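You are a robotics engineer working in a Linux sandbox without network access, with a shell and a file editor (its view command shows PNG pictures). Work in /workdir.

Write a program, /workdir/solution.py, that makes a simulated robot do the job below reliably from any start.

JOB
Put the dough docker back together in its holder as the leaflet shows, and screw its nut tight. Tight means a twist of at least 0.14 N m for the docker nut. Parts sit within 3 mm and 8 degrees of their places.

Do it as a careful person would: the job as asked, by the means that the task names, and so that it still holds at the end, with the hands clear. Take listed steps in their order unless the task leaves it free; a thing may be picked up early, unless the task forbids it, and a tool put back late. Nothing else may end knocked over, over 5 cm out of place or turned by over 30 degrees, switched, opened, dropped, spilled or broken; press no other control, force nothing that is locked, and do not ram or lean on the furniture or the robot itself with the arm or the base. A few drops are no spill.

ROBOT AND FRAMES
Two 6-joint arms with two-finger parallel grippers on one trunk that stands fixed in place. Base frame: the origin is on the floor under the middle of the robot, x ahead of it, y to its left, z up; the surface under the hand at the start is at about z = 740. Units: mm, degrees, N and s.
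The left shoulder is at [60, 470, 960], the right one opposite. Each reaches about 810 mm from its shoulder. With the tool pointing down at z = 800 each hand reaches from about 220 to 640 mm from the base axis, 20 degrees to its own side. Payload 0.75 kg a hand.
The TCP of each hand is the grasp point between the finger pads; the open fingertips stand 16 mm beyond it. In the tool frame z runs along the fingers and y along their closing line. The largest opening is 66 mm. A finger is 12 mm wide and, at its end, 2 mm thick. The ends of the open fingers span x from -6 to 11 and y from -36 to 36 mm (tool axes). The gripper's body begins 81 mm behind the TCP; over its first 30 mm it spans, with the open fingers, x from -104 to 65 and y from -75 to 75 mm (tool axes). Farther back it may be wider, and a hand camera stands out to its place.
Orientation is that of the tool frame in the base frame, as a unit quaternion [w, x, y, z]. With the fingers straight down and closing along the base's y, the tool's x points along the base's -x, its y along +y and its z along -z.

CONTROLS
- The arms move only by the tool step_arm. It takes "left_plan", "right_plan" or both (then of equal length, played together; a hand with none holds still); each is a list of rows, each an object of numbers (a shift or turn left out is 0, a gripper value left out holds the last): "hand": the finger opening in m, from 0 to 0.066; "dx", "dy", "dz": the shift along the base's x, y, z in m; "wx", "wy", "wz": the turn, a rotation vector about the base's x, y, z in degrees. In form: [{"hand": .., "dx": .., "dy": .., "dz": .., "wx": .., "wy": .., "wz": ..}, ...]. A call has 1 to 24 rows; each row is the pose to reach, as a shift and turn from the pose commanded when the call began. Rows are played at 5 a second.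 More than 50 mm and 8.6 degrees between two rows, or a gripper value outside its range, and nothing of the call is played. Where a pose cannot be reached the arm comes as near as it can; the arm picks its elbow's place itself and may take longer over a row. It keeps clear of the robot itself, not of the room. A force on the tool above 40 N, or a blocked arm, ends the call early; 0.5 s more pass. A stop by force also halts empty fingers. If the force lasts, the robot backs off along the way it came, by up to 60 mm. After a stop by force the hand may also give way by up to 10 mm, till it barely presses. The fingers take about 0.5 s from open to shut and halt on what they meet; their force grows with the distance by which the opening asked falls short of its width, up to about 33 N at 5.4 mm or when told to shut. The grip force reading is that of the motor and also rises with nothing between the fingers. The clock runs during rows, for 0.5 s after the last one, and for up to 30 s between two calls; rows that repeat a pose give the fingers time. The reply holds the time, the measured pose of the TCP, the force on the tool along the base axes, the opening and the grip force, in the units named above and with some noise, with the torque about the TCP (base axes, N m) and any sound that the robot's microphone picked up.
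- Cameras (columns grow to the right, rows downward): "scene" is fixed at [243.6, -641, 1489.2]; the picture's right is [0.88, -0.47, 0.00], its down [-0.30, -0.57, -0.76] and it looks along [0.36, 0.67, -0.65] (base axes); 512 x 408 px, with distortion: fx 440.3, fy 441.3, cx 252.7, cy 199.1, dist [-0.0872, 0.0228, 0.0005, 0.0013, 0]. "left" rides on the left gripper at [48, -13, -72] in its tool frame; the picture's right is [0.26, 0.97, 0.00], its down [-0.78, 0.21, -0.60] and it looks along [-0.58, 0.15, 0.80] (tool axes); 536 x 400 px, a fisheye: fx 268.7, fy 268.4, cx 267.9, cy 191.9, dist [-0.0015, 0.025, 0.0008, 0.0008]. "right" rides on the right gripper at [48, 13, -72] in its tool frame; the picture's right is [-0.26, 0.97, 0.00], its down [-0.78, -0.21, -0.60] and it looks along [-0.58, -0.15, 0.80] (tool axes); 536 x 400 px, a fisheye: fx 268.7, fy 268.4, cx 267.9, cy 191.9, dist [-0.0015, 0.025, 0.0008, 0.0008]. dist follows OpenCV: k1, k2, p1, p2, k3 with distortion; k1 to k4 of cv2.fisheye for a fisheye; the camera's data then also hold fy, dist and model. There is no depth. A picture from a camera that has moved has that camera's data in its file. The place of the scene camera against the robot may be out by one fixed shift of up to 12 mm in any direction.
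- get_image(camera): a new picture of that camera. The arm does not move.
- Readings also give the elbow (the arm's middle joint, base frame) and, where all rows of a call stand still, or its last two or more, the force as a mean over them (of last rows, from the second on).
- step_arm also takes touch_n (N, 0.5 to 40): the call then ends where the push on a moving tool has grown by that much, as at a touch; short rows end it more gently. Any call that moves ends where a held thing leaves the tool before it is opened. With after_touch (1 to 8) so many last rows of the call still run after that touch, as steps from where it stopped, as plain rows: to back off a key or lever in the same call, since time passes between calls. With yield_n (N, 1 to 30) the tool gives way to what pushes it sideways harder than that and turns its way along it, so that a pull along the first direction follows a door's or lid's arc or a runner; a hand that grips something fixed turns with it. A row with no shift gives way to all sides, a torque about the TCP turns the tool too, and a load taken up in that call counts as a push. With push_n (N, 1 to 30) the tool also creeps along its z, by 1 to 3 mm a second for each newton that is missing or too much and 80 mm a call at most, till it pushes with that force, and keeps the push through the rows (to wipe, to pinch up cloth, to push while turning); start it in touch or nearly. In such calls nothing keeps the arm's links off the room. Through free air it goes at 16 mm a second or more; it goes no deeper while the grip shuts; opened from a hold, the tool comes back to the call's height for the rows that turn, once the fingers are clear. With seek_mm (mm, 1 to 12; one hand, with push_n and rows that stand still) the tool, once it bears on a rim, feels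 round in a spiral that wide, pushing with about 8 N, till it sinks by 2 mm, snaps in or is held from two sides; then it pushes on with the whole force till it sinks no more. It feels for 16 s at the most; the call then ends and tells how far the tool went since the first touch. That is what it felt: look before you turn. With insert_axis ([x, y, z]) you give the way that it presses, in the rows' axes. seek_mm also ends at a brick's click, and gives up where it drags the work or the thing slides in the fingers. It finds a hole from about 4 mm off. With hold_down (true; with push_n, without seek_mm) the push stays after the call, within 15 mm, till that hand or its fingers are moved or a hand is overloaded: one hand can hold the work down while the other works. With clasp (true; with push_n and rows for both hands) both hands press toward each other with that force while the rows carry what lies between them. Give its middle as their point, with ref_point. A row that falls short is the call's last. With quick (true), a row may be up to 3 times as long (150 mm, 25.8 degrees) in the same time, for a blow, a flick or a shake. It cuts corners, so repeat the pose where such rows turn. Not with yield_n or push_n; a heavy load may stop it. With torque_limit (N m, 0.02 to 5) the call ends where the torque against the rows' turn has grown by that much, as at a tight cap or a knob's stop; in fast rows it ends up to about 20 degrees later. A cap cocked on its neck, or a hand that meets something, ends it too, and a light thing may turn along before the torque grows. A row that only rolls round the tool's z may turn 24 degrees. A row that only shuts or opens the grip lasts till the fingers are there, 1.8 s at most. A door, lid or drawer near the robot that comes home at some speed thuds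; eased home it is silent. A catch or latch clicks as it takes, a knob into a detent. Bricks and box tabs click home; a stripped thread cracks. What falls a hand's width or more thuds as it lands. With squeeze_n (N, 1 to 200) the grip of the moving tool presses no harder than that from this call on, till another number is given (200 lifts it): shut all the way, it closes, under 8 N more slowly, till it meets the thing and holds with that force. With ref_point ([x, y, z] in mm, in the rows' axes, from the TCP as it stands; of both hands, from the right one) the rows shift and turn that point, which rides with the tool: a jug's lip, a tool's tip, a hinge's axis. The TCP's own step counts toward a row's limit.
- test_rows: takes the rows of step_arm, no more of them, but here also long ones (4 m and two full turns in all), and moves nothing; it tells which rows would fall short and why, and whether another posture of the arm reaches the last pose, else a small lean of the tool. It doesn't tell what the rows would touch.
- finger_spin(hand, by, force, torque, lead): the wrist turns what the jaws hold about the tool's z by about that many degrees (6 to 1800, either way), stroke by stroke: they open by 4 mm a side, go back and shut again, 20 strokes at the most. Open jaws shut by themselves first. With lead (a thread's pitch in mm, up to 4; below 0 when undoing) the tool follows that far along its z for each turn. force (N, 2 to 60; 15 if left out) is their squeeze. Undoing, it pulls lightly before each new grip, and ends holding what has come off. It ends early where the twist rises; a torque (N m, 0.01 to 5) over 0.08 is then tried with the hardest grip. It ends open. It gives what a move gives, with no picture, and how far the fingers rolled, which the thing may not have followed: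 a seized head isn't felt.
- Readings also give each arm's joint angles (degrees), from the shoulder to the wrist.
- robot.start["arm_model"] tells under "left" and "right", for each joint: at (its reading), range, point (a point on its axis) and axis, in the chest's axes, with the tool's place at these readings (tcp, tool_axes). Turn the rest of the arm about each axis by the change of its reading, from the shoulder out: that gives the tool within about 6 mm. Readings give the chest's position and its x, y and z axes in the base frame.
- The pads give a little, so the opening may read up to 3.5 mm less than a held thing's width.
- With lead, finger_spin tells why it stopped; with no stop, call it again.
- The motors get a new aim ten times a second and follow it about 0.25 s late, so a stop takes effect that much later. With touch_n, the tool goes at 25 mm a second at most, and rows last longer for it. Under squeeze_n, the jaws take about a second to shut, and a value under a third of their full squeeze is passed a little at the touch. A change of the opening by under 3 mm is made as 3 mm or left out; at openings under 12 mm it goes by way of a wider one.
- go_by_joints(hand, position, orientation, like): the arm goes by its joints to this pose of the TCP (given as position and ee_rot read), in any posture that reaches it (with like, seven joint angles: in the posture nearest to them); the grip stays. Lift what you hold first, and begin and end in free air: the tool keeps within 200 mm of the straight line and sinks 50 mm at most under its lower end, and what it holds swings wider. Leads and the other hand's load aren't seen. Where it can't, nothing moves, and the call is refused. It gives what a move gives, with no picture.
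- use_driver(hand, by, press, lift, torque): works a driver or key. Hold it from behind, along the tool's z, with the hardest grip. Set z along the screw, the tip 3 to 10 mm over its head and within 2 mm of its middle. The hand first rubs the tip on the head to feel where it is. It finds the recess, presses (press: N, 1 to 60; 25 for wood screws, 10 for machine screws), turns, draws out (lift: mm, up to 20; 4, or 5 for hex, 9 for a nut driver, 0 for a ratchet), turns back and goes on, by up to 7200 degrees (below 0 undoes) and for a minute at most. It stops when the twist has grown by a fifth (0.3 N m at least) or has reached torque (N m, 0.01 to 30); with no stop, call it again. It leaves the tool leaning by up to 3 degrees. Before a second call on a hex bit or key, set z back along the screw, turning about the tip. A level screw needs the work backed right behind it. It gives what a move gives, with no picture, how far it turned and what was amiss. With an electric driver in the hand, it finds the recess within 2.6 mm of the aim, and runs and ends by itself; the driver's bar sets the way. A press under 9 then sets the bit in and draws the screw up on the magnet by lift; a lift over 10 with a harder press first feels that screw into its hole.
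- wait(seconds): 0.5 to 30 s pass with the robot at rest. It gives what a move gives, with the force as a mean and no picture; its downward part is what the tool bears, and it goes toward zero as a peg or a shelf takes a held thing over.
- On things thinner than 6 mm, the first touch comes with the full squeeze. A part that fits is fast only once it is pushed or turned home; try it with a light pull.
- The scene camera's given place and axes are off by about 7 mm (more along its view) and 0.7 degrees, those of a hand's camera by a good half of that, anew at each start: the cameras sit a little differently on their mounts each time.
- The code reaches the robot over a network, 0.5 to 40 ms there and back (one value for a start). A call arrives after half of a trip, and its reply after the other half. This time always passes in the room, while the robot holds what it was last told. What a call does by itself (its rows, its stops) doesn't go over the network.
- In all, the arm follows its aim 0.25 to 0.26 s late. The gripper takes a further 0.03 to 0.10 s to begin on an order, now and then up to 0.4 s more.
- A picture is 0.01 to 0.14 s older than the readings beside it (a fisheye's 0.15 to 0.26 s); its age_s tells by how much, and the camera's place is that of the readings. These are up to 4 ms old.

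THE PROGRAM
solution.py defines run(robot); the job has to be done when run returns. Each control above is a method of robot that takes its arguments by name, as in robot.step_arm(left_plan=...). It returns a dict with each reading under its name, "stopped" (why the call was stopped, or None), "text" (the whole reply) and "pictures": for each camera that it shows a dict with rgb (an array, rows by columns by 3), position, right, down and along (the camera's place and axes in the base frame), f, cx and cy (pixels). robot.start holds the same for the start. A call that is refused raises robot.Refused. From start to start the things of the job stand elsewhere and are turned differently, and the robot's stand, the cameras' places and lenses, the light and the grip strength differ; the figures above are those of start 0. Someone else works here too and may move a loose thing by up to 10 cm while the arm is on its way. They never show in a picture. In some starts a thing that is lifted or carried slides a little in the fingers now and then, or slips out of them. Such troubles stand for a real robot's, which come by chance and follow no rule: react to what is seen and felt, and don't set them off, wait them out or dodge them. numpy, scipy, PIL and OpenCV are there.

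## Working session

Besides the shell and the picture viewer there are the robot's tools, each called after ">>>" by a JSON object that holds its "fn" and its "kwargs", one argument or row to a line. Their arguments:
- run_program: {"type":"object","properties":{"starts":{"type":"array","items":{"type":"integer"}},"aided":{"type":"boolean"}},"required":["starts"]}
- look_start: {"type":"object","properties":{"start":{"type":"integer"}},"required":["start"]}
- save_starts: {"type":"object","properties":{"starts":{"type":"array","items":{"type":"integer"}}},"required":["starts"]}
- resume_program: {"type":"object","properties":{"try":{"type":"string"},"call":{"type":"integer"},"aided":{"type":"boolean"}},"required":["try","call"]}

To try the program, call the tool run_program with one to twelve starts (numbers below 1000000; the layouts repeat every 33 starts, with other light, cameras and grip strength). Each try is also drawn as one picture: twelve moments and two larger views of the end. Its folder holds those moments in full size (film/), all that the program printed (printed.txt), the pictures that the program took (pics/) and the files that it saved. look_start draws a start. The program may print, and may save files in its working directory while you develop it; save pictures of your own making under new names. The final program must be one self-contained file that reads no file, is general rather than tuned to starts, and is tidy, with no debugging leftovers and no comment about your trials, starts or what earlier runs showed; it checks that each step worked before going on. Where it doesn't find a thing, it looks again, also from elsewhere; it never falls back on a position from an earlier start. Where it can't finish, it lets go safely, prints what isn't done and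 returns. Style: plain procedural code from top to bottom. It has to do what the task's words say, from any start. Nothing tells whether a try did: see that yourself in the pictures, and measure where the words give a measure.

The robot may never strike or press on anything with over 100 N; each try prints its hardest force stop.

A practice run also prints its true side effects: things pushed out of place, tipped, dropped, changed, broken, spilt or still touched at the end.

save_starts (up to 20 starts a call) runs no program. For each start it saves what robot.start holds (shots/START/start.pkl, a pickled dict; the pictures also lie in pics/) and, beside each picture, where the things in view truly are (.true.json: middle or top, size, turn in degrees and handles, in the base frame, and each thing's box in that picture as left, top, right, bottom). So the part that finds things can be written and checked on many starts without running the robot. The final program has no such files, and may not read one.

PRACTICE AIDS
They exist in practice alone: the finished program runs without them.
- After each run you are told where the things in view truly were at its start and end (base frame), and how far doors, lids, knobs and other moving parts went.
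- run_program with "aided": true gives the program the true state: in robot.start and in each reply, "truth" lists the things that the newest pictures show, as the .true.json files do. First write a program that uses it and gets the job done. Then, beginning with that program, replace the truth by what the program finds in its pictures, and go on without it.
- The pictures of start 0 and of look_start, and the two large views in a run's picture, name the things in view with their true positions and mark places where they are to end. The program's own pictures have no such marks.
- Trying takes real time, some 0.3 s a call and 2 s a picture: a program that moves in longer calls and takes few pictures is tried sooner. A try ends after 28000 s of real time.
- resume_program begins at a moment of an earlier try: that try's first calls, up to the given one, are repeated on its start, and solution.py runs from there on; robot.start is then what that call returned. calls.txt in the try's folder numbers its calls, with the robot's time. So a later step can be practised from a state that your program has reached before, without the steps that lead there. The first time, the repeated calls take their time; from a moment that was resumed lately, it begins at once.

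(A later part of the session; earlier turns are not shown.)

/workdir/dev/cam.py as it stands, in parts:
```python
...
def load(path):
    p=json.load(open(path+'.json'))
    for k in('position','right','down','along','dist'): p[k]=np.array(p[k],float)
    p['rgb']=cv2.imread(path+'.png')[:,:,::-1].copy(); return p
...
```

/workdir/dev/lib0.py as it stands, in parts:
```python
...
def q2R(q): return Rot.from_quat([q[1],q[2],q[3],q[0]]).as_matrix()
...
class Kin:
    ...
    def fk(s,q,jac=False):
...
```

View /workdir/pics/a.png

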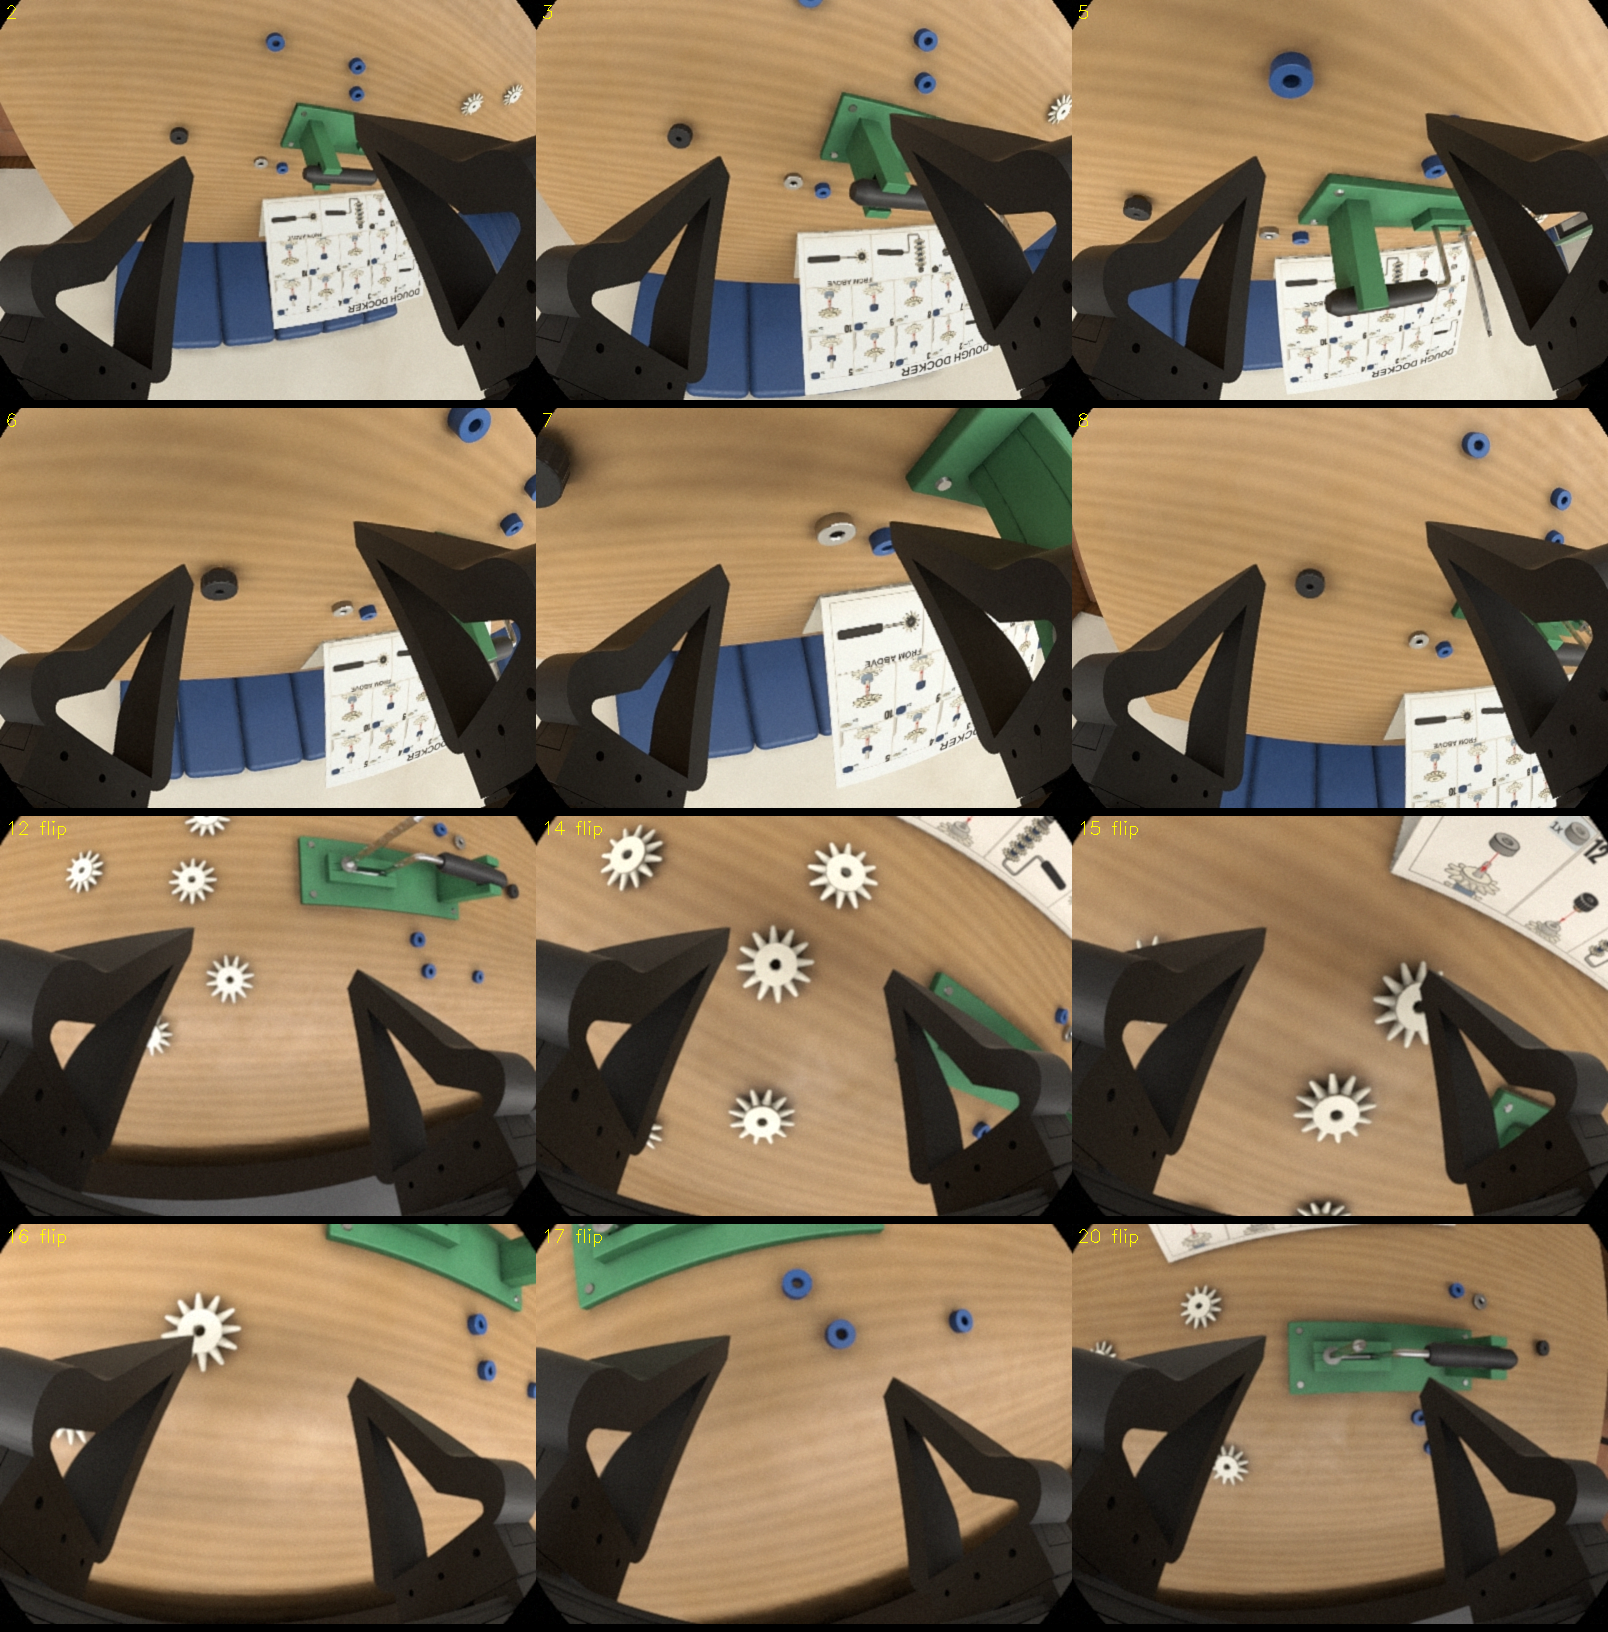

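```bash
cd /workdir/dev; cat > an2.py <<'EOF'
import pickle,json,cv2,numpy as np
np.set_printoptions(precision=2,suppress=True,linewidth=200)
rows=[]
for s in range(16):
    st=pickle.load(open(f'../shots/{s}/start.pkl','rb'))
    for c in('left','right'):
        im=st['pictures'][c]['rgb'].astype(float)+8
        l=np.log(im); sb=l[...,2]-l[...,0]
        m=(sb<-0.25)&(im[...,1]>70); m[200:]=0
        t=np.median(im[m],0); 
        fing=np.median(im[300:330,395:420].reshape(-1,3),0)
        print(s,c,t,np.log(t[2]/t[0]).round(2),np.log(t[1]/t[0]).round(2),fing)
        tiles=[]
        for th in json.load(open(f'../shots/{s}/pics/000_{c}.true.json'))['things']:
            if th['name'] in('end collar','docker nut'):
                b=th['box'];x,y=(b[0]+b[2])//2,(b[1]+b[3])//2
                if 16<x<520 and 16<y<384:
                    a=im[y-16:y+16,x-16:x+16]-8; q=(sb[y-16:y+16,x-16:x+16]-np.log(t[2]/t[0]))*300+60
                    rows.append(np.vstack([a[...,::-1],np.dstack([q]*3)]).clip(0,255).astype(np.uint8))
while len(rows)%12: rows.append(rows[0]*0)
cv2.imwrite('../pics/a.png',cv2.resize(np.vstack([np.hstack(rows[i:i+12]) for i in range(0,len(rows),12)]),None,fx=3.5,fy=3.5))
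EOF
python3 an2.py
```

```text
0 left [215. 171. 131.] -0.5 -0.23 [47. 45. 46.]Traceback (most recent call last):
  File "/workdir/dev/an2.py", line 16, in <module>
    b=th['box'];x,y=(b[0]+b[2])//2,(b[1]+b[3])//2
      ~~^^^^^^^
KeyError: 'box'
```

View /workdir/pics/a.png

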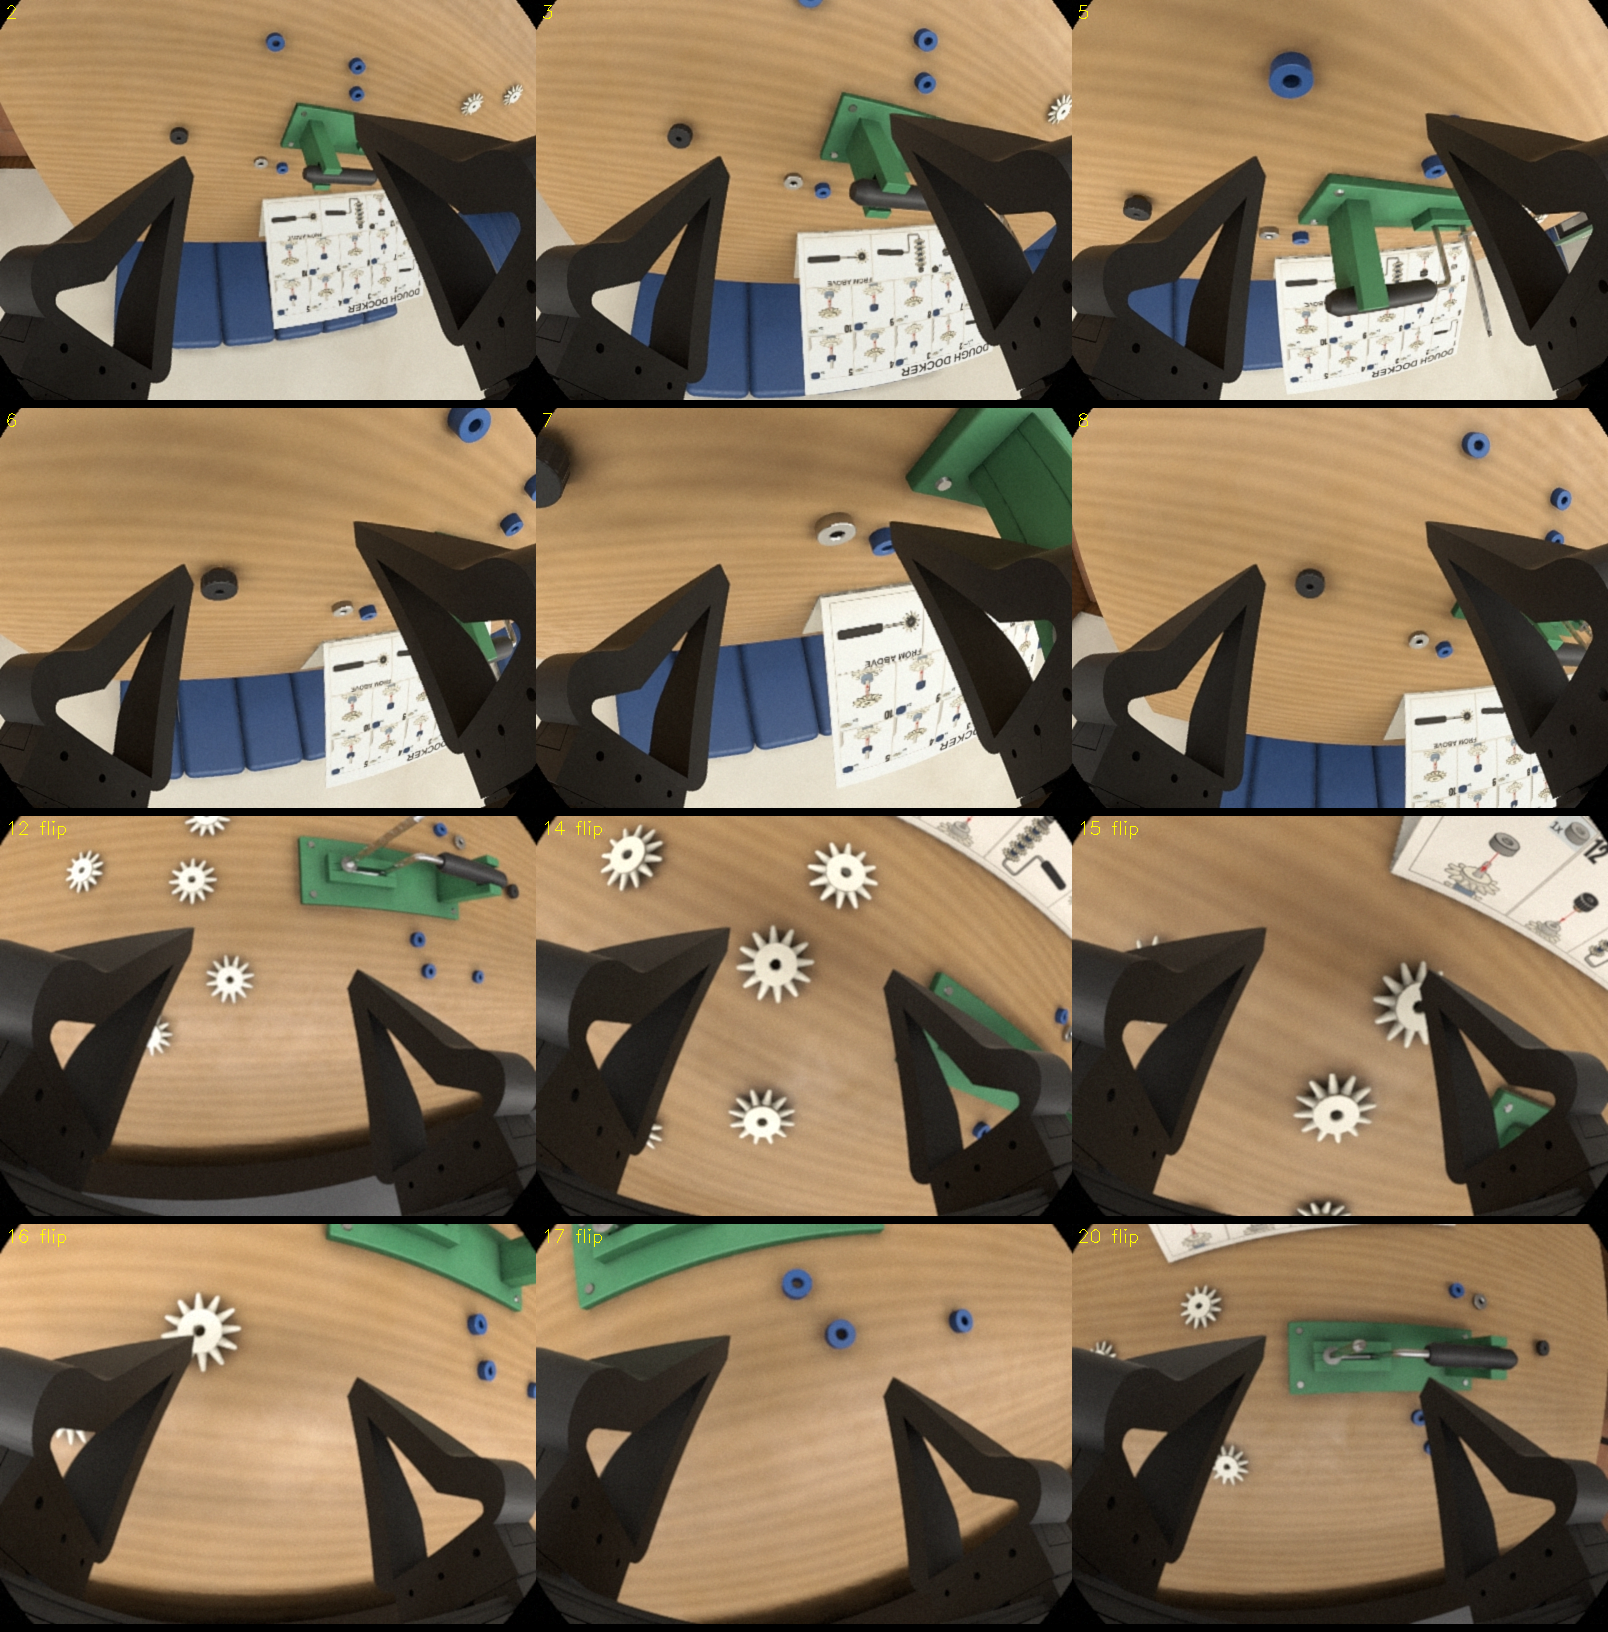

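```bash
cd /workdir/dev; sed -i "s/in('end collar','docker nut'):/in('end collar','docker nut') and 'box' in th:/" an2.py; python3 an2.py | awk 'NR%2==0' && python3 -c "
import cv2;print(cv2.imread('../pics/a.png').shape)"
```

```text
0 right [195. 169. 135.] -0.37 -0.14 [237.  242.5 244. ]
1 right [181. 148. 107.] -0.53 -0.2 [226. 225. 216.]
2 right [243. 197. 153.] -0.46 -0.21 [263. 263. 263.]
3 right [202. 165. 119.] -0.53 -0.2 [253. 253. 242.]
4 right [247. 201. 151.] -0.49 -0.21 [263. 263. 262.]
5 right [240. 195. 144.] -0.51 -0.21 [262. 262. 258.]
6 right [216. 173. 124.] -0.55 -0.22 [263. 262. 258.]
7 right [216. 175. 128.] -0.52 -0.21 [251.  249.5 242. ]
8 right [227. 195. 154.] -0.39 -0.15 [248. 258. 261.]
9 right [248. 203. 149.] -0.51 -0.2 [263. 263. 262.]
10 right [220. 191. 146.] -0.41 -0.14 [262. 263. 263.]
11 right [201. 166. 127.] -0.46 -0.19 [246. 248. 251.]
12 right [218. 183. 137.] -0.46 -0.18 [ 77. 100. 145.]
13 right [217. 183. 141.] -0.43 -0.17 [227.5 227.  222. ]
14 right [246. 207. 158.] -0.44 -0.17 [263. 263. 262.]
15 right [215. 176. 132.] -0.49 -0.2 [262. 262. 261.]
(672, 1344, 3)
```

View /workdir/pics/a.png

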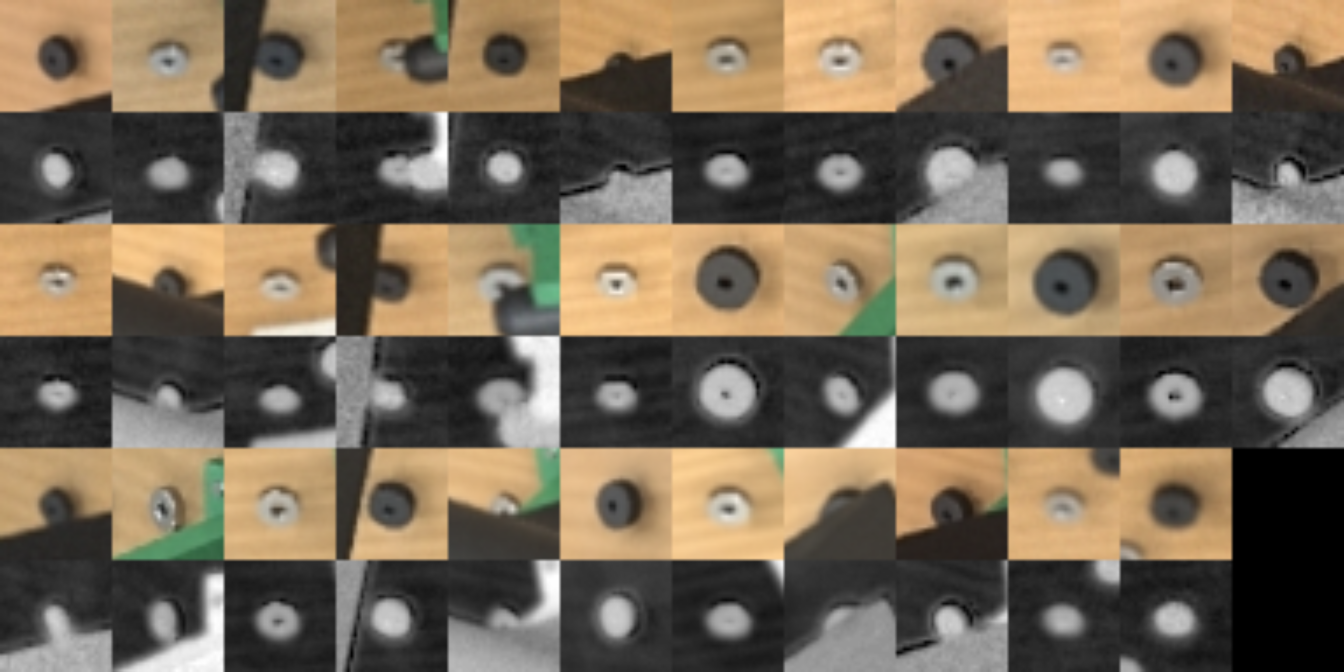

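```bash
cd /workdir/dev; cat > vis0.py <<'EOF'
import numpy as np, cv2
from scipy import ndimage
TABLE=740.
SIZE={'wheel':(15.0,14.0,4.5),'spacer':(11.0,12.0,4.5),'collar':(12.5,9.0,4.5),'nut':(14.0,18.0,3.3)}
def make_view(pic):
    v=dict(pic); v['R']=np.column_stack([pic['right'],pic['down'],pic['along']]); v['C']=np.array(pic['position'],float)
    u,_,vt=np.linalg.svd(v['R']); v['R']=u@vt
    v['K']=np.array([[pic['f'],0,pic['cx']],[0,pic['fy'],pic['cy']],[0,0,1]])
    lg=np.log(cv2.GaussianBlur(pic['rgb'].astype(np.float32),(0,0),0.7)+8)
    blue,green=lg[...,2]-lg[...,0],lg[...,1]-lg[...,0]
    wood=(blue<-0.27)&(lg[...,1]>np.log(70))&(green<0)
    v['blue']=blue-np.median(blue[wood]); v['green']=green-np.median(green[wood]); v['light']=lg[...,1]-np.median(lg[...,1][wood])
    return v
def project(v,P):
    c=(np.asarray(P)-v['C'])@v['R']; r=np.hypot(c[...,0],c[...,1])+1e-9; t=np.arctan2(r,c[...,2]); k=v['dist']
    d=t*(1+t**2*(k[0]+t**2*(k[1]+t**2*(k[2]+t**2*k[3]))))/r
    return np.stack([v['f']*c[...,0]*d+v['cx'],v['fy']*c[...,1]*d+v['cy']],-1)
def rays(v,uv):
    uv=np.asarray(uv,float); x,y=(uv[...,0]-v['cx'])/v['f'],(uv[...,1]-v['cy'])/v['fy']; d=np.hypot(x,y)+1e-9; t=d.copy(); k=v['dist']
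    for _ in range(8): t=d/(1+t**2*(k[0]+t**2*(k[1]+t**2*(k[2]+t**2*k[3]))))
    return np.stack([x/d*np.sin(t),y/d*np.sin(t),np.cos(t)],-1)@v['R'].T
def on_level(v,uv,z):
    d=rays(v,uv); return v['C']+d*((z-v['C'][2])/np.minimum(d[...,2],-1e-3))[...,None]
def sample(img,uv):
    return ndimage.map_coordinates(img,[uv[...,1],uv[...,0]],order=1,mode='nearest')
def find_parts(v):
    mask=((v['blue']>0.2)).astype(np.uint8)
    n,lab,st,cen=cv2.connectedComponentsWithStats(mask); out=[]
    H,W=mask.shape
    for i in range(1,n):
        x,y,w,h,a=st[i]
        if a<25 or a>20000 or x<2 or y<2 or x+w>W-2 or y+h>H-2: continue
        ys,xs=np.nonzero(lab[y:y+h,x:x+w]==i); ys+=y; xs+=x
        d=rays(v,np.c_[xs,ys]); m=d.mean(0); m/=np.linalg.norm(m)
        if m[2]>-0.25: continue
        dist=(TABLE+8-v['C'][2])/m[2]
        side=np.cross(m,[0,0,1.]) if m[2]>-0.999 else np.array([1.,0,0]); side/=np.linalg.norm(side); up=np.cross(side,m)
        a_,b_=d@side*dist,d@up*dist; wid,tall=np.ptp(a_),np.ptp(b_)
        bl,gr,li=(np.median(v[k][ys,xs]) for k in('blue','green','light'))
        if gr-bl>0.15: continue
        if bl>0.8: kind,D='spacer',22
        elif li<-0.65: kind,D='nut',28
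        elif wid>38: kind,D='wheel',55
        else: kind,D='collar',25
        if not 0.7<wid/D<1.35 or tall>1.4*D: continue
        r,hh,_=SIZE[kind]; z=TABLE+(hh if kind=='collar' else hh*0.6 if kind=='wheel' else hh/2)
        P=v['C']+m*(z-v['C'][2])/m[2]; P[2]=TABLE+hh
        out.append((kind,P,(bl,gr,li,wid,tall)))
    return out
def fit_part(v,kind,P,free=False,rad=None):
    r,h,bore=rad or SIZE[kind]; P=np.array(P,float)
    a=np.linspace(0,2*np.pi,48,endpoint=False); ring=np.c_[np.cos(a),np.sin(a),0*a]
    for reach in(3.0,2.0,1.2,0.8,0.8):
        to=v['C']-P; near=ring[:,:2]@to[:2]>r
        outer=ring*r
        if kind in('spacer','nut'): outer=outer-np.outer(near,[0,0,h])
        off=np.vstack([outer,ring[::2]*bore]); nrm=np.vstack([ring,ring[::2]]); hole=np.arange(len(off))>=len(ring)
        uv=project(v,P+off); tan=project(v,P+off+np.cross([0,0,0.1],nrm))-uv; n=np.c_[tan[:,1],-tan[:,0]]; n/=np.linalg.norm(n,axis=1)[:,None]
        n*=np.sign(((project(v,P+off+0.1*nrm)-uv)*n).sum(1))[:,None]
        px=max(1.5,reach*v['f']/np.linalg.norm(to)); s=np.arange(-px,px+.01,0.25)
        pts=uv[:,None]+s[None,:,None]*n[:,None]
        gl=np.exp(sample(v['light'],pts+n[:,None]*.7))-np.exp(sample(v['light'],pts-n[:,None]*.7)); gb=sample(v['blue'],pts+n[:,None]*.7)-sample(v['blue'],pts-n[:,None]*.7)
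        g={'wheel':-gl,'spacer':-gb,'collar':-gb,'nut':gl}[kind]
        g=np.where(hole[:,None],gl,g)
        k=g.argmax(1); best=g.max(1); w=np.clip(best,0,None)*(k>0)*(k<len(s)-1)
        for grp in(hole,~hole): w[grp]=np.minimum(w[grp]/(np.percentile(w[grp],70)+1e-6),1)
        Jm=np.stack([((project(v,P+off+e*.1)-uv)*n).sum(1)*10 for e in np.eye(3)[:3 if free else 2]],1)
        e=s[k]; d=np.zeros(Jm.shape[1])
        for _ in range(4):
            ww=w/(1+((e-Jm@d)/max(0.7,px/4))**2)
            d=np.linalg.solve(Jm.T@(Jm*ww[:,None])+1e-3*np.eye(len(d)),Jm.T@(ww*e))
        P[:len(d)]+=d
    res=e-Jm@d
    return P,dict(uv=uv+n*e[:,None],w=w,q=(w*(abs(res)<1)).mean(),ro=np.median(res[~hole])*np.linalg.norm(to)/v['f'],rh=np.median(res[hole])*np.linalg.norm(to)/v['f'])
EOF
cat > an3.py <<'EOF'
import pickle,json,sys
from lib0 import *
from vis0 import *
from scipy.optimize import least_squares
NAME={'pin wheel':'wheel','docker spacer':'spacer','end collar':'collar','docker nut':'nut'}
def truth(s):
    T={}
    for c in('scene','left','right'):
        for t in json.load(open(f'../shots/{s}/pics/000_{c}.true.json'))['things']:
            if t['name'] in NAME: T[tuple(t['centre'])]=NAME[t['name']]
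    return [(k,np.array([p[0],p[1],740+SIZE[k][1]])) for p,k in T.items()]
if __name__=='__main__':
  OUT={}
  for s in range(3):
    st=pickle.load(open(f'../shots/{s}/start.pkl','rb')); T=truth(s)
    L=pickle.load(open(f'../runs/005_start{s}/log.pkl','rb'))
    for h in('left','right'):
        obs=[];bad=0
        for i,rec in enumerate(L):
            if rec['cam']!=h: continue
            v=make_view(rec['pic']); F=[]
            for kind,P,info in find_parts(v):
                P2,inf=fit_part(v,kind,P)
                c=[(np.linalg.norm(Q-P2),j) for j,(k,Q) in enumerate(T) if k==kind]; d,j=min(c)
                if d>45: print('false',s,h,i,kind,P,np.array(info),inf['q'].round(2)); continue
                if inf['q']>0.4: F.append((j,project(v,P2),P2-T[j][1]))
                else: bad+=1
            obs.append((i,rec,v,F))
        OUT[s,h]=(st,T,[(i,{k:x for k,x in rec.items() if k!='pic'},{k:x for k,x in v.items() if k not in('rgb','blue','green','light')},F) for i,rec,v,F in obs])
        print(s,h,sum(len(o[3]) for o in obs),'bad',bad,'mean err',np.mean([f[2] for o in obs for f in o[3]],0),np.std([f[2] for o in obs for f in o[3]],0))
  pickle.dump(OUT,open('obs.pkl','wb'))
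EOF
python3 an3.py
```

```text
false 0 left 0 collar [ 423.27 -174.7   749.  ] [ 0.78  0.25 -0.49 25.25 24.87] 0.48
false 0 left 10 collar [ 430.33 -122.41  749.  ] [ 0.74  0.27 -0.38 23.29 23.81] 0.41
false 0 left 10 collar [ 418.73 -174.79  749.  ] [ 0.66  0.23 -0.4  22.91 21.76] 0.47
false 0 left 11 collar [ 428.51 -121.99  749.  ] [ 0.77  0.28 -0.44 23.09 22.71] 0.51
false 0 left 11 collar [ 417.18 -173.99  749.  ] [ 0.71  0.24 -0.46 23.59 22.05] 0.41
false 0 left 11 nut [186.3  495.57 758.  ] [ 0.21  0.06 -1.5  21.27 11.28] 0.48
false 0 left 11 nut [144.54 707.47 758.  ] [ 0.21  0.06 -1.56 37.79 32.05] 0.53
false 0 left 11 nut [  62.25 -267.06  758.  ] [ 0.2   0.07 -1.5  28.86 29.09] 0.39
false 0 left 11 nut [ -77.31 -735.64  758.  ] [ 0.2   0.07 -1.54 30.6  24.9 ] 0.39
false 0 left 12 collar [ 428.67 -127.78  749.  ] [ 0.77  0.28 -0.34 24.04 23.75] 0.51
false 0 left 12 collar [ 417.06 -179.64  749.  ] [ 0.71  0.25 -0.39 23.75 23.64] 0.36
false 0 left 13 collar [ 490.31 -125.48  749.  ] [ 0.74  0.26 -0.38 24.96 23.33] 0.39
false 0 left 13 nut [191.73 593.38 758.  ] [ 0.22  0.08 -1.74 29.37 23.36] 0.36
false 0 left 13 nut [ 108.58 -419.36  758.  ] [ 0.28  0.12 -2.6  20.41 22.3 ] 0.5
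false 0 left 14 collar [ 492.39 -124.34  749.  ] [ 0.77  0.28 -0.46 23.5  20.7 ] 0.3
false 0 left 19 nut [-182.13 -686.75  758.  ] [ 0.21  0.09 -1.52 30.56 16.36] 0.49
false 0 left 19 nut [-142.89 -568.16  758.  ] [ 0.21  0.1  -1.68 26.49 34.59] 0.42
false 0 left 20 collar [ 517.08 -280.96  749.  ] [ 0.41  0.16 -0.62 25.21 19.47] 0.7
false 0 left 20 nut [ -87.41 -588.02  758.  ] [ 0.22  0.07 -2.37 30.59 32.38] 0.4
false 0 left 20 nut [-144.91 -698.45  758.  ] [ 0.21  0.06 -1.59 24.38 29.73] 0.45
false 0 left 20 nut [ -75.22 -403.68  758.  ] [ 0.22  0.07 -2.03 21.55 26.74] 0.45
false 0 left 21 collar [ 518.14 -282.75  749.  ] [ 0.42  0.16 -0.62 26.31 19.22] 0.66
false 0 left 21 nut [480.84 -72.27 758.  ] [ 0.24  0.09 -1.32 21.42 20.07] 0.3
false 0 left 21 nut [ 386.27 -197.6   758.  ] [ 0.21  0.08 -1.41 20.65 28.06] 0.52
false 0 left 21 nut [ 308.4  -313.38  758.  ] [ 0.21  0.07 -1.45 37.04 21.92] 0.42
false 0 left 21 nut [  64.06 -639.29  758.  ] [ 0.21  0.07 -1.56 27.11 22.64] 0.45
false 0 left 21 nut [  52.55 -688.48  758.  ] [ 0.21  0.08 -1.55 21.91 24.71] 0.42
false 0 left 21 nut [-104.05 -442.19  758.  ] [ 0.22  0.08 -2.48 24.26 23.94] 0.26
false 0 left 22 collar [ 519.22 -277.55  749.  ] [ 0.42  0.16 -0.64 24.78 20.32] 0.73
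false 0 left 22 nut [  73.16 -576.55  758.  ] [ 0.2   0.06 -1.56 21.4  14.87] 0.36
false 0 left 22 nut [  52.63 -425.06  758.  ] [ 0.21  0.06 -1.51 23.93 24.52] 0.46
false 0 left 22 nut [ -89.01 -597.97  758.  ] [ 0.24  0.09 -2.44 27.99 39.07] 0.58
false 0 left 23 collar [ 519.37 -278.26  749.  ] [ 0.43  0.17 -0.65 25.83 18.57] 0.7
false 0 left 23 nut [255.81 -99.07 758.  ] [ 0.2   0.07 -1.39 22.5  22.76] 0.39
false 0 left 24 collar [ 519.22 -276.97  749.  ] [ 0.42  0.16 -0.63 24.89 20.57] 0.7
false 0 left 24 nut [  54.6  -401.57  758.  ] [ 0.21  0.07 -1.51 23.19 16.85] 0.5
false 0 left 25 collar [ 518.41 -277.94  749.  ] [ 0.42  0.16 -0.64 24.9  19.06] 0.63
false 0 left 25 nut [ 377.12 -225.59  758.  ] [ 0.21  0.08 -1.43 21.45 10.86] 0.54
false 0 left 25 nut [ 305.04 -331.55  758.  ] [ 0.21  0.07 -1.46 27.14 26.34] 0.39
false 0 left 25 nut [  40.09 -612.73  758.  ] [ 0.21  0.07 -1.54 25.79 34.73] 0.41
false 0 left 25 nut [-123.69 -631.17  758.  ] [ 0.27  0.08 -2.6  25.98 25.5 ] 0.36
false 0 left 25 nut [ -94.27 -425.11  758.  ] [ 0.27  0.08 -2.66 19.78 14.88] 0.42
false 0 left 26 nut [ 417.46 -141.25  758.  ] [ 0.21  0.08 -1.41 29.45 26.64] 0.39
false 0 left 26 nut [ 388.58 -168.63  758.  ] [ 0.21  0.07 -1.42 21.46 20.7 ] 0.44
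false 0 left 26 nut [ 346.05 -304.86  758.  ] [ 0.21  0.08 -1.47 23.   24.96] 0.37
false 0 left 26 nut [ 339.48 -228.16  758.  ] [ 0.21  0.07 -1.44 24.43 22.79] 0.46
false 0 left 26 nut [  72.62 -505.2   758.  ] [ 0.2   0.07 -1.54 23.72 23.16] 0.32
false 0 left 26 nut [  41.5  -527.94  758.  ] [ 0.21  0.07 -1.55 24.72 20.47] 0.33
false 0 left 26 nut [  66.31 -455.94  758.  ] [ 0.21  0.07 -1.52 23.5  29.41] 0.4
false 0 left 27 collar [ 519.13 -277.99  749.  ] [ 0.42  0.17 -0.62 26.53 19.32] 0.61
false 0 left 27 nut [ 382.58 -231.97  758.  ] [ 0.21  0.08 -1.45 21.4  20.66] 0.46
false 0 left 27 nut [ 184.39 -119.32  758.  ] [ 0.21  0.07 -1.39 20.69 23.79] 0.49
false 0 left 27 nut [ -62.06 -383.88  758.  ] [ 0.22  0.08 -2.36 28.39 26.44] 0.34
false 0 left 28 collar [ 518.24 -278.24  749.  ] [ 0.42  0.17 -0.64 26.22 20.33] 0.62
false 0 left 28 nut [ 379.17 -187.72  758.  ] [ 0.21  0.07 -1.41 20.11 38.22] 0.42
false 0 left 28 nut [  14.83 -588.18  758.  ] [ 0.21  0.07 -1.55 32.65 32.41] 0.4
false 0 left 29 collar [ 518.92 -278.07  749.  ] [ 0.42  0.17 -0.64 25.97 18.74] 0.62
false 0 left 29 nut [ 352.44 -218.88  758.  ] [ 0.2   0.07 -1.45 20.58 29.45] 0.49
false 0 left 29 nut [ -73.07 -377.42  758.  ] [ 0.25  0.11 -2.43 22.64 20.3 ] 0.36
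false 0 left 30 nut [ 409.89 -165.67  758.  ] [ 0.21  0.07 -1.4  33.08 15.86] 0.51
false 0 left 30 nut [  43.87 -713.18  758.  ] [ 0.21  0.07 -1.57 30.22 26.69] 0.42
false 0 left 30 nut [-229.15 -613.86  758.  ] [ 0.21  0.07 -1.56 29.06 35.7 ] 0.44
0 left 105 bad 5 mean err [0.05 5.99 0.  ] [3.79 4.78 0.  ]
false 0 right 3 wheel [669.29 442.72 754.  ] [ 0.37  0.15  0.23 57.   25.15] 0.72
false 0 right 4 wheel [681.03 443.31 754.  ] [ 0.36  0.15  0.2  57.9  25.27] 0.56
0 right 37 bad 3 mean err [-5.46  8.98  0.  ] [5.91 9.74 0.  ]
false 1 left 0 collar [ 414.88 -192.14  749.  ] [ 0.69  0.21 -0.43 25.06 26.2 ] 0.46
false 1 left 0 collar [426.46 -71.88 749.  ] [ 0.75  0.24 -0.43 25.55 26.7 ] 0.56
false 1 left 10 nut [ 87.85 148.59 758.  ] [ 0.21  0.08 -1.35 20.83 16.75] 0.43
false 1 left 10 collar [432.6  -55.43 749.  ] [ 0.79  0.25 -0.42 23.08 23.41] 0.47
false 1 left 10 collar [ 420.42 -171.88  749.  ] [ 0.66  0.2  -0.4  22.79 23.18] 0.49
false 1 left 11 collar [ 423.73 -176.82  749.  ] [ 0.75  0.26 -0.44 23.64 22.1 ] 0.44
false 1 left 11 nut [-318.9   987.41  758.  ] [ 0.21  0.09 -1.76 29.33 19.94] 0.39
false 1 left 12 collar [ 429.19 -166.36  749.  ] [ 0.71  0.24 -0.37 23.42 21.45] 0.45
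false 1 left 12 nut [365.6  57.7 758. ] [ 0.22  0.07 -1.33 26.53 21.96] 0.36
false 1 left 13 nut [288.3  602.97 758.  ] [ 0.21  0.08 -1.52 21.12 13.1 ] 0.44
false 1 left 13 nut [ 281.53 -141.58  758.  ] [ 0.22  0.05 -1.53 24.83 34.15] 0.4
false 1 left 13 nut [219.01 522.36 758.  ] [ 0.21  0.07 -1.54 23.95  6.61] 0.42
false 1 left 13 nut [ 153.32 -304.39  758.  ] [ 0.22  0.07 -1.6  28.72 24.72] 0.52
false 1 left 16 nut [ 149.29 -212.41  758.  ] [ 0.21  0.08 -1.52 23.24 20.41] 0.36
false 1 left 16 nut [169.54 -12.91 758.  ] [ 0.21  0.07 -1.51 19.82 18.67] 0.54
false 1 left 21 nut [400.93 462.16 758.  ] [ 0.22  0.08 -1.52 26.13 15.2 ] 0.43
false 1 left 22 nut [260.23 440.52 758.  ] [ 0.22  0.07 -1.58 21.48 21.16] 0.5
false 1 left 23 nut [327.05 429.03 758.  ] [ 0.23  0.07 -1.67 22.11 17.28] 0.5
false 1 left 23 nut [294.09 410.58 758.  ] [ 0.21  0.08 -1.53 29.11 26.36] 0.48
false 1 left 24 nut [291.4  492.37 758.  ] [ 0.22  0.07 -1.65 22.66 20.3 ] 0.41
false 1 left 26 nut [384.99 465.   758.  ] [ 0.22  0.08 -1.49 23.67 22.53] 0.52
false 1 left 26 nut [288.76 543.7  758.  ] [ 0.22  0.05 -1.67 20.21 11.84] 0.31
false 1 left 27 nut [365.87 440.78 758.  ] [ 0.22  0.09 -1.52 25.11 17.15] 0.4
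false 1 left 27 nut [360.02 470.23 758.  ] [ 0.22  0.08 -1.56 27.34 20.53] 0.23
false 1 left 27 nut [347.18 408.17 758.  ] [ 0.23  0.09 -1.68 26.22 25.21] 0.33
false 1 left 27 nut [319.92 503.94 758.  ] [ 0.23  0.09 -1.62 21.81 29.38] 0.34
false 1 left 27 nut [285.74 445.49 758.  ] [ 0.22  0.09 -1.57 33.55 22.05] 0.37
false 1 left 27 nut [256.11 424.92 758.  ] [ 0.22  0.08 -1.55 23.93 25.75] 0.39
false 1 left 28 nut [351.7  400.55 758.  ] [ 0.23  0.08 -1.57 27.48 17.53] 0.48
false 1 left 28 nut [325.33 449.64 758.  ] [ 0.22  0.06 -1.62 20.93 12.4 ] 0.35
false 1 left 28 nut [120.49 -22.04 758.  ] [ 0.21  0.07 -1.41 24.1  10.53] 0.4
false 1 left 29 nut [365.14 444.27 758.  ] [ 0.21  0.07 -1.54 23.88 16.38] 0.38
false 1 left 29 nut [347.82 406.87 758.  ] [ 0.22  0.09 -1.59 23.77 20.  ] 0.43
false 1 left 29 nut [327.47 476.44 758.  ] [ 0.22  0.09 -1.6  20.12 14.6 ] 0.42
false 1 left 29 nut [318.84 422.33 758.  ] [ 0.22  0.07 -1.55 33.27 31.86] 0.51
false 1 left 29 nut [286.17 481.86 758.  ] [ 0.22  0.08 -1.62 25.65 23.24] 0.55
false 1 left 29 nut [284.53 442.99 758.  ] [ 0.22  0.07 -1.58 28.61 21.03] 0.47
false 1 left 30 collar [442.56 204.04 749.  ] [ 0.33  0.14  0.08 19.39 28.19] 0.27
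1 left 92 bad 13 mean err [2.05 2.75 0.  ] [7.69 6.5  0.  ]
false 1 right 2 wheel [347.8 253.3 754. ] [ 0.42  0.17  0.22 50.1  26.1 ] 0.82
false 1 right 2 wheel [408.44 165.93 754.  ] [ 0.42  0.17  0.22 48.87 28.37] 0.84
false 1 right 2 nut [484.59 276.59 758.  ] [ 0.21  0.06 -1.19 19.89 26.33] 0.48
false 1 right 4 wheel [525.95 221.6  754.  ] [ 0.41  0.17  0.24 49.51 24.75] 0.78
false 1 right 4 wheel [607.05 210.15 754.  ] [ 0.43  0.18  0.25 49.4  25.24] 0.71
false 1 right 6 spacer [ 636.05 -125.36  752.  ] [ 0.88  0.29 -0.41 21.77 18.1 ] 0.35
false 1 right 8 nut [467.62 -68.46 758.  ] [ 0.77  0.25 -0.7  20.32 23.02] 0.31
1 right 24 bad 11 mean err [-10.5  -11.38   0.  ] [13.91  6.58  0.  ]
false 2 left 0 collar [ 512.69 -137.24  749.  ] [ 0.78  0.25 -0.46 26.05 26.21] 0.46
false 2 left 10 collar [408.23 -68.27 749.  ] [ 0.75  0.27 -0.31 24.57 23.45] 0.43
false 2 left 11 collar [415.37 -71.56 749.  ] [ 0.78  0.28 -0.32 24.31 23.72] 0.56
false 2 left 12 collar [405.93 -84.05 749.  ] [ 0.79  0.3  -0.29 25.02 25.59] 0.69
false 2 left 12 nut [ 149.67 -302.58  758.  ] [ 0.2   0.07 -1.49 34.06 11.92] 0.35
false 2 left 13 collar [ 463.98 -287.94  749.  ] [ 0.38  0.14 -0.57 23.97 16.31] 0.62
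false 2 left 13 nut [ 128.76 -317.87  758.  ] [ 0.26  0.09 -2.38 28.97 26.96] 0.38
false 2 left 17 collar [398.54 -92.01 749.  ] [ 0.79  0.29 -0.37 23.01 25.85] 0.35
false 2 left 20 collar [ 469.68 -293.09  749.  ] [ 0.42  0.16 -0.46 26.81 21.24] 0.7
false 2 left 20 nut [407.34 -49.65 758.  ] [ 0.21  0.07 -1.33 21.68 18.26] 0.38
false 2 left 21 collar [ 469.95 -292.36  749.  ] [ 0.43  0.16 -0.47 27.23 20.78] 0.73
false 2 left 22 collar [ 468.76 -289.75  749.  ] [ 0.42  0.16 -0.48 26.21 21.07] 0.75
false 2 left 23 collar [ 468.63 -292.42  749.  ] [ 0.43  0.16 -0.48 26.92 21.01] 0.74
false 2 left 24 collar [ 470.1  -292.13  749.  ] [ 0.43  0.16 -0.47 26.14 21.08] 0.71
false 2 left 25 collar [ 470.84 -291.94  749.  ] [ 0.43  0.16 -0.47 27.71 22.76] 0.72
false 2 left 26 collar [ 468.65 -290.13  749.  ] [ 0.42  0.16 -0.47 26.88 19.71] 0.72
false 2 left 27 collar [ 470.18 -292.41  749.  ] [ 0.41  0.15 -0.45 27.78 20.38] 0.7
false 2 left 28 collar [ 469.01 -292.89  749.  ] [ 0.43  0.16 -0.46 27.03 21.26] 0.74
false 2 left 28 nut [306.88 -76.01 758.  ] [ 0.21  0.06 -1.35 19.79 23.74] 0.46
false 2 left 29 collar [ 469.49 -292.06  749.  ] [ 0.42  0.16 -0.47 26.92 20.  ] 0.74
false 2 left 30 collar [ 469.84 -291.11  749.  ] [ 0.42  0.16 -0.48 25.98 19.83] 0.78
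2 left 109 bad 4 mean err [12.93 -2.25  0.  ] [5.7  5.82 0.  ]
false 2 right 1 collar [ 640.95 -267.75  749.  ] [ 0.79  0.28 -0.4  25.35 25.11] 0.48
false 2 right 8 collar [ 456.82 -284.98  749.  ] [ 0.5   0.2  -0.52 29.   28.81] 0.43
2 right 36 bad 1 mean err [-4.13 -0.72  0.  ] [5.61 5.86 0.  ]
```

```bash
cd /workdir/dev; cat > an4.py <<'EOF'
import pickle
from lib0 import *
from vis0 import *
from scipy.optimize import least_squares
OUT=pickle.load(open('obs.pkl','rb'))
def grav(K,q):
    p,R,Jm=K.fk(q,True)
    # downward load at the hand's body and the wrist
    c=R@np.array([-15,0,-110.])
    return np.degrees(-(Jm[2]+np.radians(np.cross(Jm[3:].T,c)[:,2])))/100
for (s,h),(st,T,obs) in OUT.items():
    K=Kin(st,h); D=[]
    for i,rec,v,F in obs:
        if not F: continue
        p,R=np.array(rec[h+'_position']),q2R(rec[h+'_ee_rot']); q=np.array(rec[h+'_joint angles'])[J]
        D.append((i,v,F,K.fk(q,True),grav(K,q),R.T@(v['C']-p),R.T@v['R'],p,R))
    def pose(x,d):
        i,v,F,(p0,R0,Jm),g,c,Rc,p,R=d
        dq=x[:6]+x[12:18]*g; e=Jm@dq
        Rt=Rot.from_rotvec(e[3:],degrees=True).as_matrix()@R
        return dict(v,C=p+e[:3]+Rt@(c+x[6:9]),R=Rt@Rot.from_rotvec(x[9:12],degrees=True).as_matrix()@Rc),e
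    for flex in(1e-3,1):
        def res(x):
            r=[(project(pose(x,d)[0],np.array([T[f[0]][1] for f in d[2]]))-np.array([f[1] for f in d[2]])).ravel() for d in D]
            return np.r_[np.concatenate(r),x[:6]/3*.5,x[6:9]/3*.5,x[9:12]/.3*.5,x[12:]/flex*.5]
        o=least_squares(res,np.zeros(18),loss='soft_l1'); x=o.x; r=o.fun[:-18]
        print(s,h,'rms %.2f med %.2f'%(r.std(),np.median(abs(r))),'off',x[:6],'cam',x[6:9],x[9:12],'flex',x[12:] if flex==1 else '')
    if h=='left':
        print('   per view:',' '.join('%d:%s'%(d[0],np.round((project(pose(x,d)[0],np.array([T[f[0]][1] for f in d[2]]))-np.array([f[1] for f in d[2]])).mean(0),1)) for d in D))
        print('   tool error at axle',pose(x,D[-1])[1],'at wheel',pose(x,D[6])[1])
EOF
python3 an4.py
```

```text
0 left rms 0.81 med 0.40 off [-0.34  0.04  0.36  1.14 -0.92 -0.68] cam [-2.56 -2.23 -0.47] [-0.21  0.64  0.03] flex 
0 left rms 0.73 med 0.33 off [-0.45 -0.01 -0.24  1.29 -1.09 -0.76] cam [-1.6  -1.18 -2.06] [-0.1   0.56  0.03] flex [ 0.    0.02  0.28 -0.85 -0.87  0.17]
   per view: 0:[-0.  0.] 9:[ 0.4 -0.6] 10:[-0.3  0.7] 11:[-0.2 -0.2] 12:[0.  0.6] 13:[-0.4  0.3] 14:[ 0.3 -0. ] 15:[-1.2 -0.5] 16:[ 0.5 -0. ] 17:[-0.5 -0.1] 18:[-0.3  0.2] 19:[1.1 0. ] 20:[-1.  -0.4] 21:[-1.   0.5] 22:[0.4 0. ] 23:[0.5 0.1] 24:[1.  0.1] 25:[ 0.3 -0. ] 26:[-1.7 -1.2] 27:[0.3 0.3] 28:[0.3 0. ] 29:[ 0.3 -0. ] 30:[-0.3 -0.1]
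   tool error at axle [ 1.65 -0.61 -4.36 -0.96  0.3  -0.37] at wheel [-0.29  0.65 -4.06 -0.97  0.35 -0.12]
0 right rms 1.19 med 0.71 off [ 0.53  0.83 -0.98 -1.43  0.93  3.29] cam [-5.88 -1.91 -2.57] [0.12 0.7  0.07] flex 
0 right rms 1.08 med 0.69 off [ 0.45 -0.33 -0.22 -1.29  1.01  3.18] cam [-7.36 -1.59  1.25] [0.23 0.66 0.06] flex [ 0.    0.13 -0.22  1.06  1.43  0.11]
1 left rms 0.97 med 0.41 off [ 0.11 -0.11 -0.16  0.01  0.45  2.4 ] cam [-1.25 -1.37 -5.03] [-0.32 -0.24 -0.01] flex 
1 left rms 0.95 med 0.41 off [ 0.13 -1.53  0.46 -0.04  0.27  2.38] cam [-2.17 -1.01 -1.39] [-0.25 -0.19 -0.02] flex [-0.    0.14 -0.03  0.61  0.57 -0.05]
   per view: 0:[ 0.4 -0.1] 9:[-0.3  0.1] 10:[-0.4 -0.3] 11:[0.2 0.1] 12:[ 0.4 -0.4] 13:[-0.5 -0.2] 14:[-0.3  0.2] 15:[-2.2 -1.4] 16:[ 0.7 -0.1] 17:[1.3 0.6] 18:[-0.1 -0.3] 19:[1.  0.2] 20:[-1.3 -0.3] 21:[ 0.1 -0. ] 22:[-0.3 -0.1] 23:[-0.8  1.3] 24:[-0.1  0.1] 25:[-0.5 -0.1] 26:[-0.5 -0.1] 27:[-0.4  0.4] 28:[ 0.1 -0.1] 29:[-0.4 -0.1] 30:[-0.5 -0.3]
   tool error at axle [-2.86  0.83  4.8  -0.95  0.4   2.08] at wheel [-1.87  0.1   5.21 -1.17 -0.34  2.14]
1 right rms 4.11 med 0.40 off [-0.29 -0.16 -0.    1.39 -1.43  1.64] cam [ 3.69 -0.12 -1.73] [-0.05 -0.59  0.04] flex 
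1 right rms 4.09 med 0.50 off [-0.42 -0.15 -1.38  1.37 -0.93  1.56] cam [ 4.96  0.96 -0.05] [-0.04 -0.52  0.02] flex [-0.    0.02  0.25 -0.65 -0.1  -0.02]
2 left rms 0.69 med 0.32 off [-0.83  0.14 -0.47  2.01  1.67 -1.56] cam [0.76 1.42 4.11] [-0.64 -0.5   0.04] flex 
2 left rms 0.66 med 0.30 off [-0.87  0.85 -0.71  2.02  1.74 -1.62] cam [0.56 1.35 3.52] [-0.64 -0.51  0.05] flex [ 0.   -0.1   0.01  0.51  0.01  0.14]
   per view: 0:[-0.2  0.3] 9:[ 0.3 -0.2] 10:[-0.7 -0.4] 11:[-0.2 -0.2] 12:[0.3 1.3] 13:[0.  0.1] 14:[ 1.1 -0.3] 15:[ 1.3 -1. ] 16:[-0.4 -0.5] 17:[-2.1  1.6] 18:[-0.8  0.3] 19:[ 0.4 -1. ] 20:[-0.5  0. ] 21:[-0.3  0.3] 22:[ 0.5 -1. ] 23:[-0.  -0.3] 24:[ 0.1 -0.1] 25:[0.3 0.3] 26:[ 0.  -0.2] 27:[-0.1  0.5] 28:[ 0.1 -0. ] 29:[0.1 0. ] 30:[ 0.2 -0.1]
   tool error at axle [-0.57  4.92 -1.95 -0.01  2.09 -0.19] at wheel [-0.4   7.67 -2.7   0.2   1.84  1.27]
2 right rms 0.59 med 0.38 off [-0.32 -0.05  0.26  1.07 -0.19  0.56] cam [-0.33 -0.83 -5.59] [0.48 0.02 0.02] flex 
2 right rms 0.53 med 0.37 off [-0.36 -1.46  1.16  1.18 -0.43  0.47] cam [-1.42 -0.55 -2.42] [0.6  0.16 0.01] flex [ 0.    0.16 -0.15 -0.67  0.74  0.05]
```

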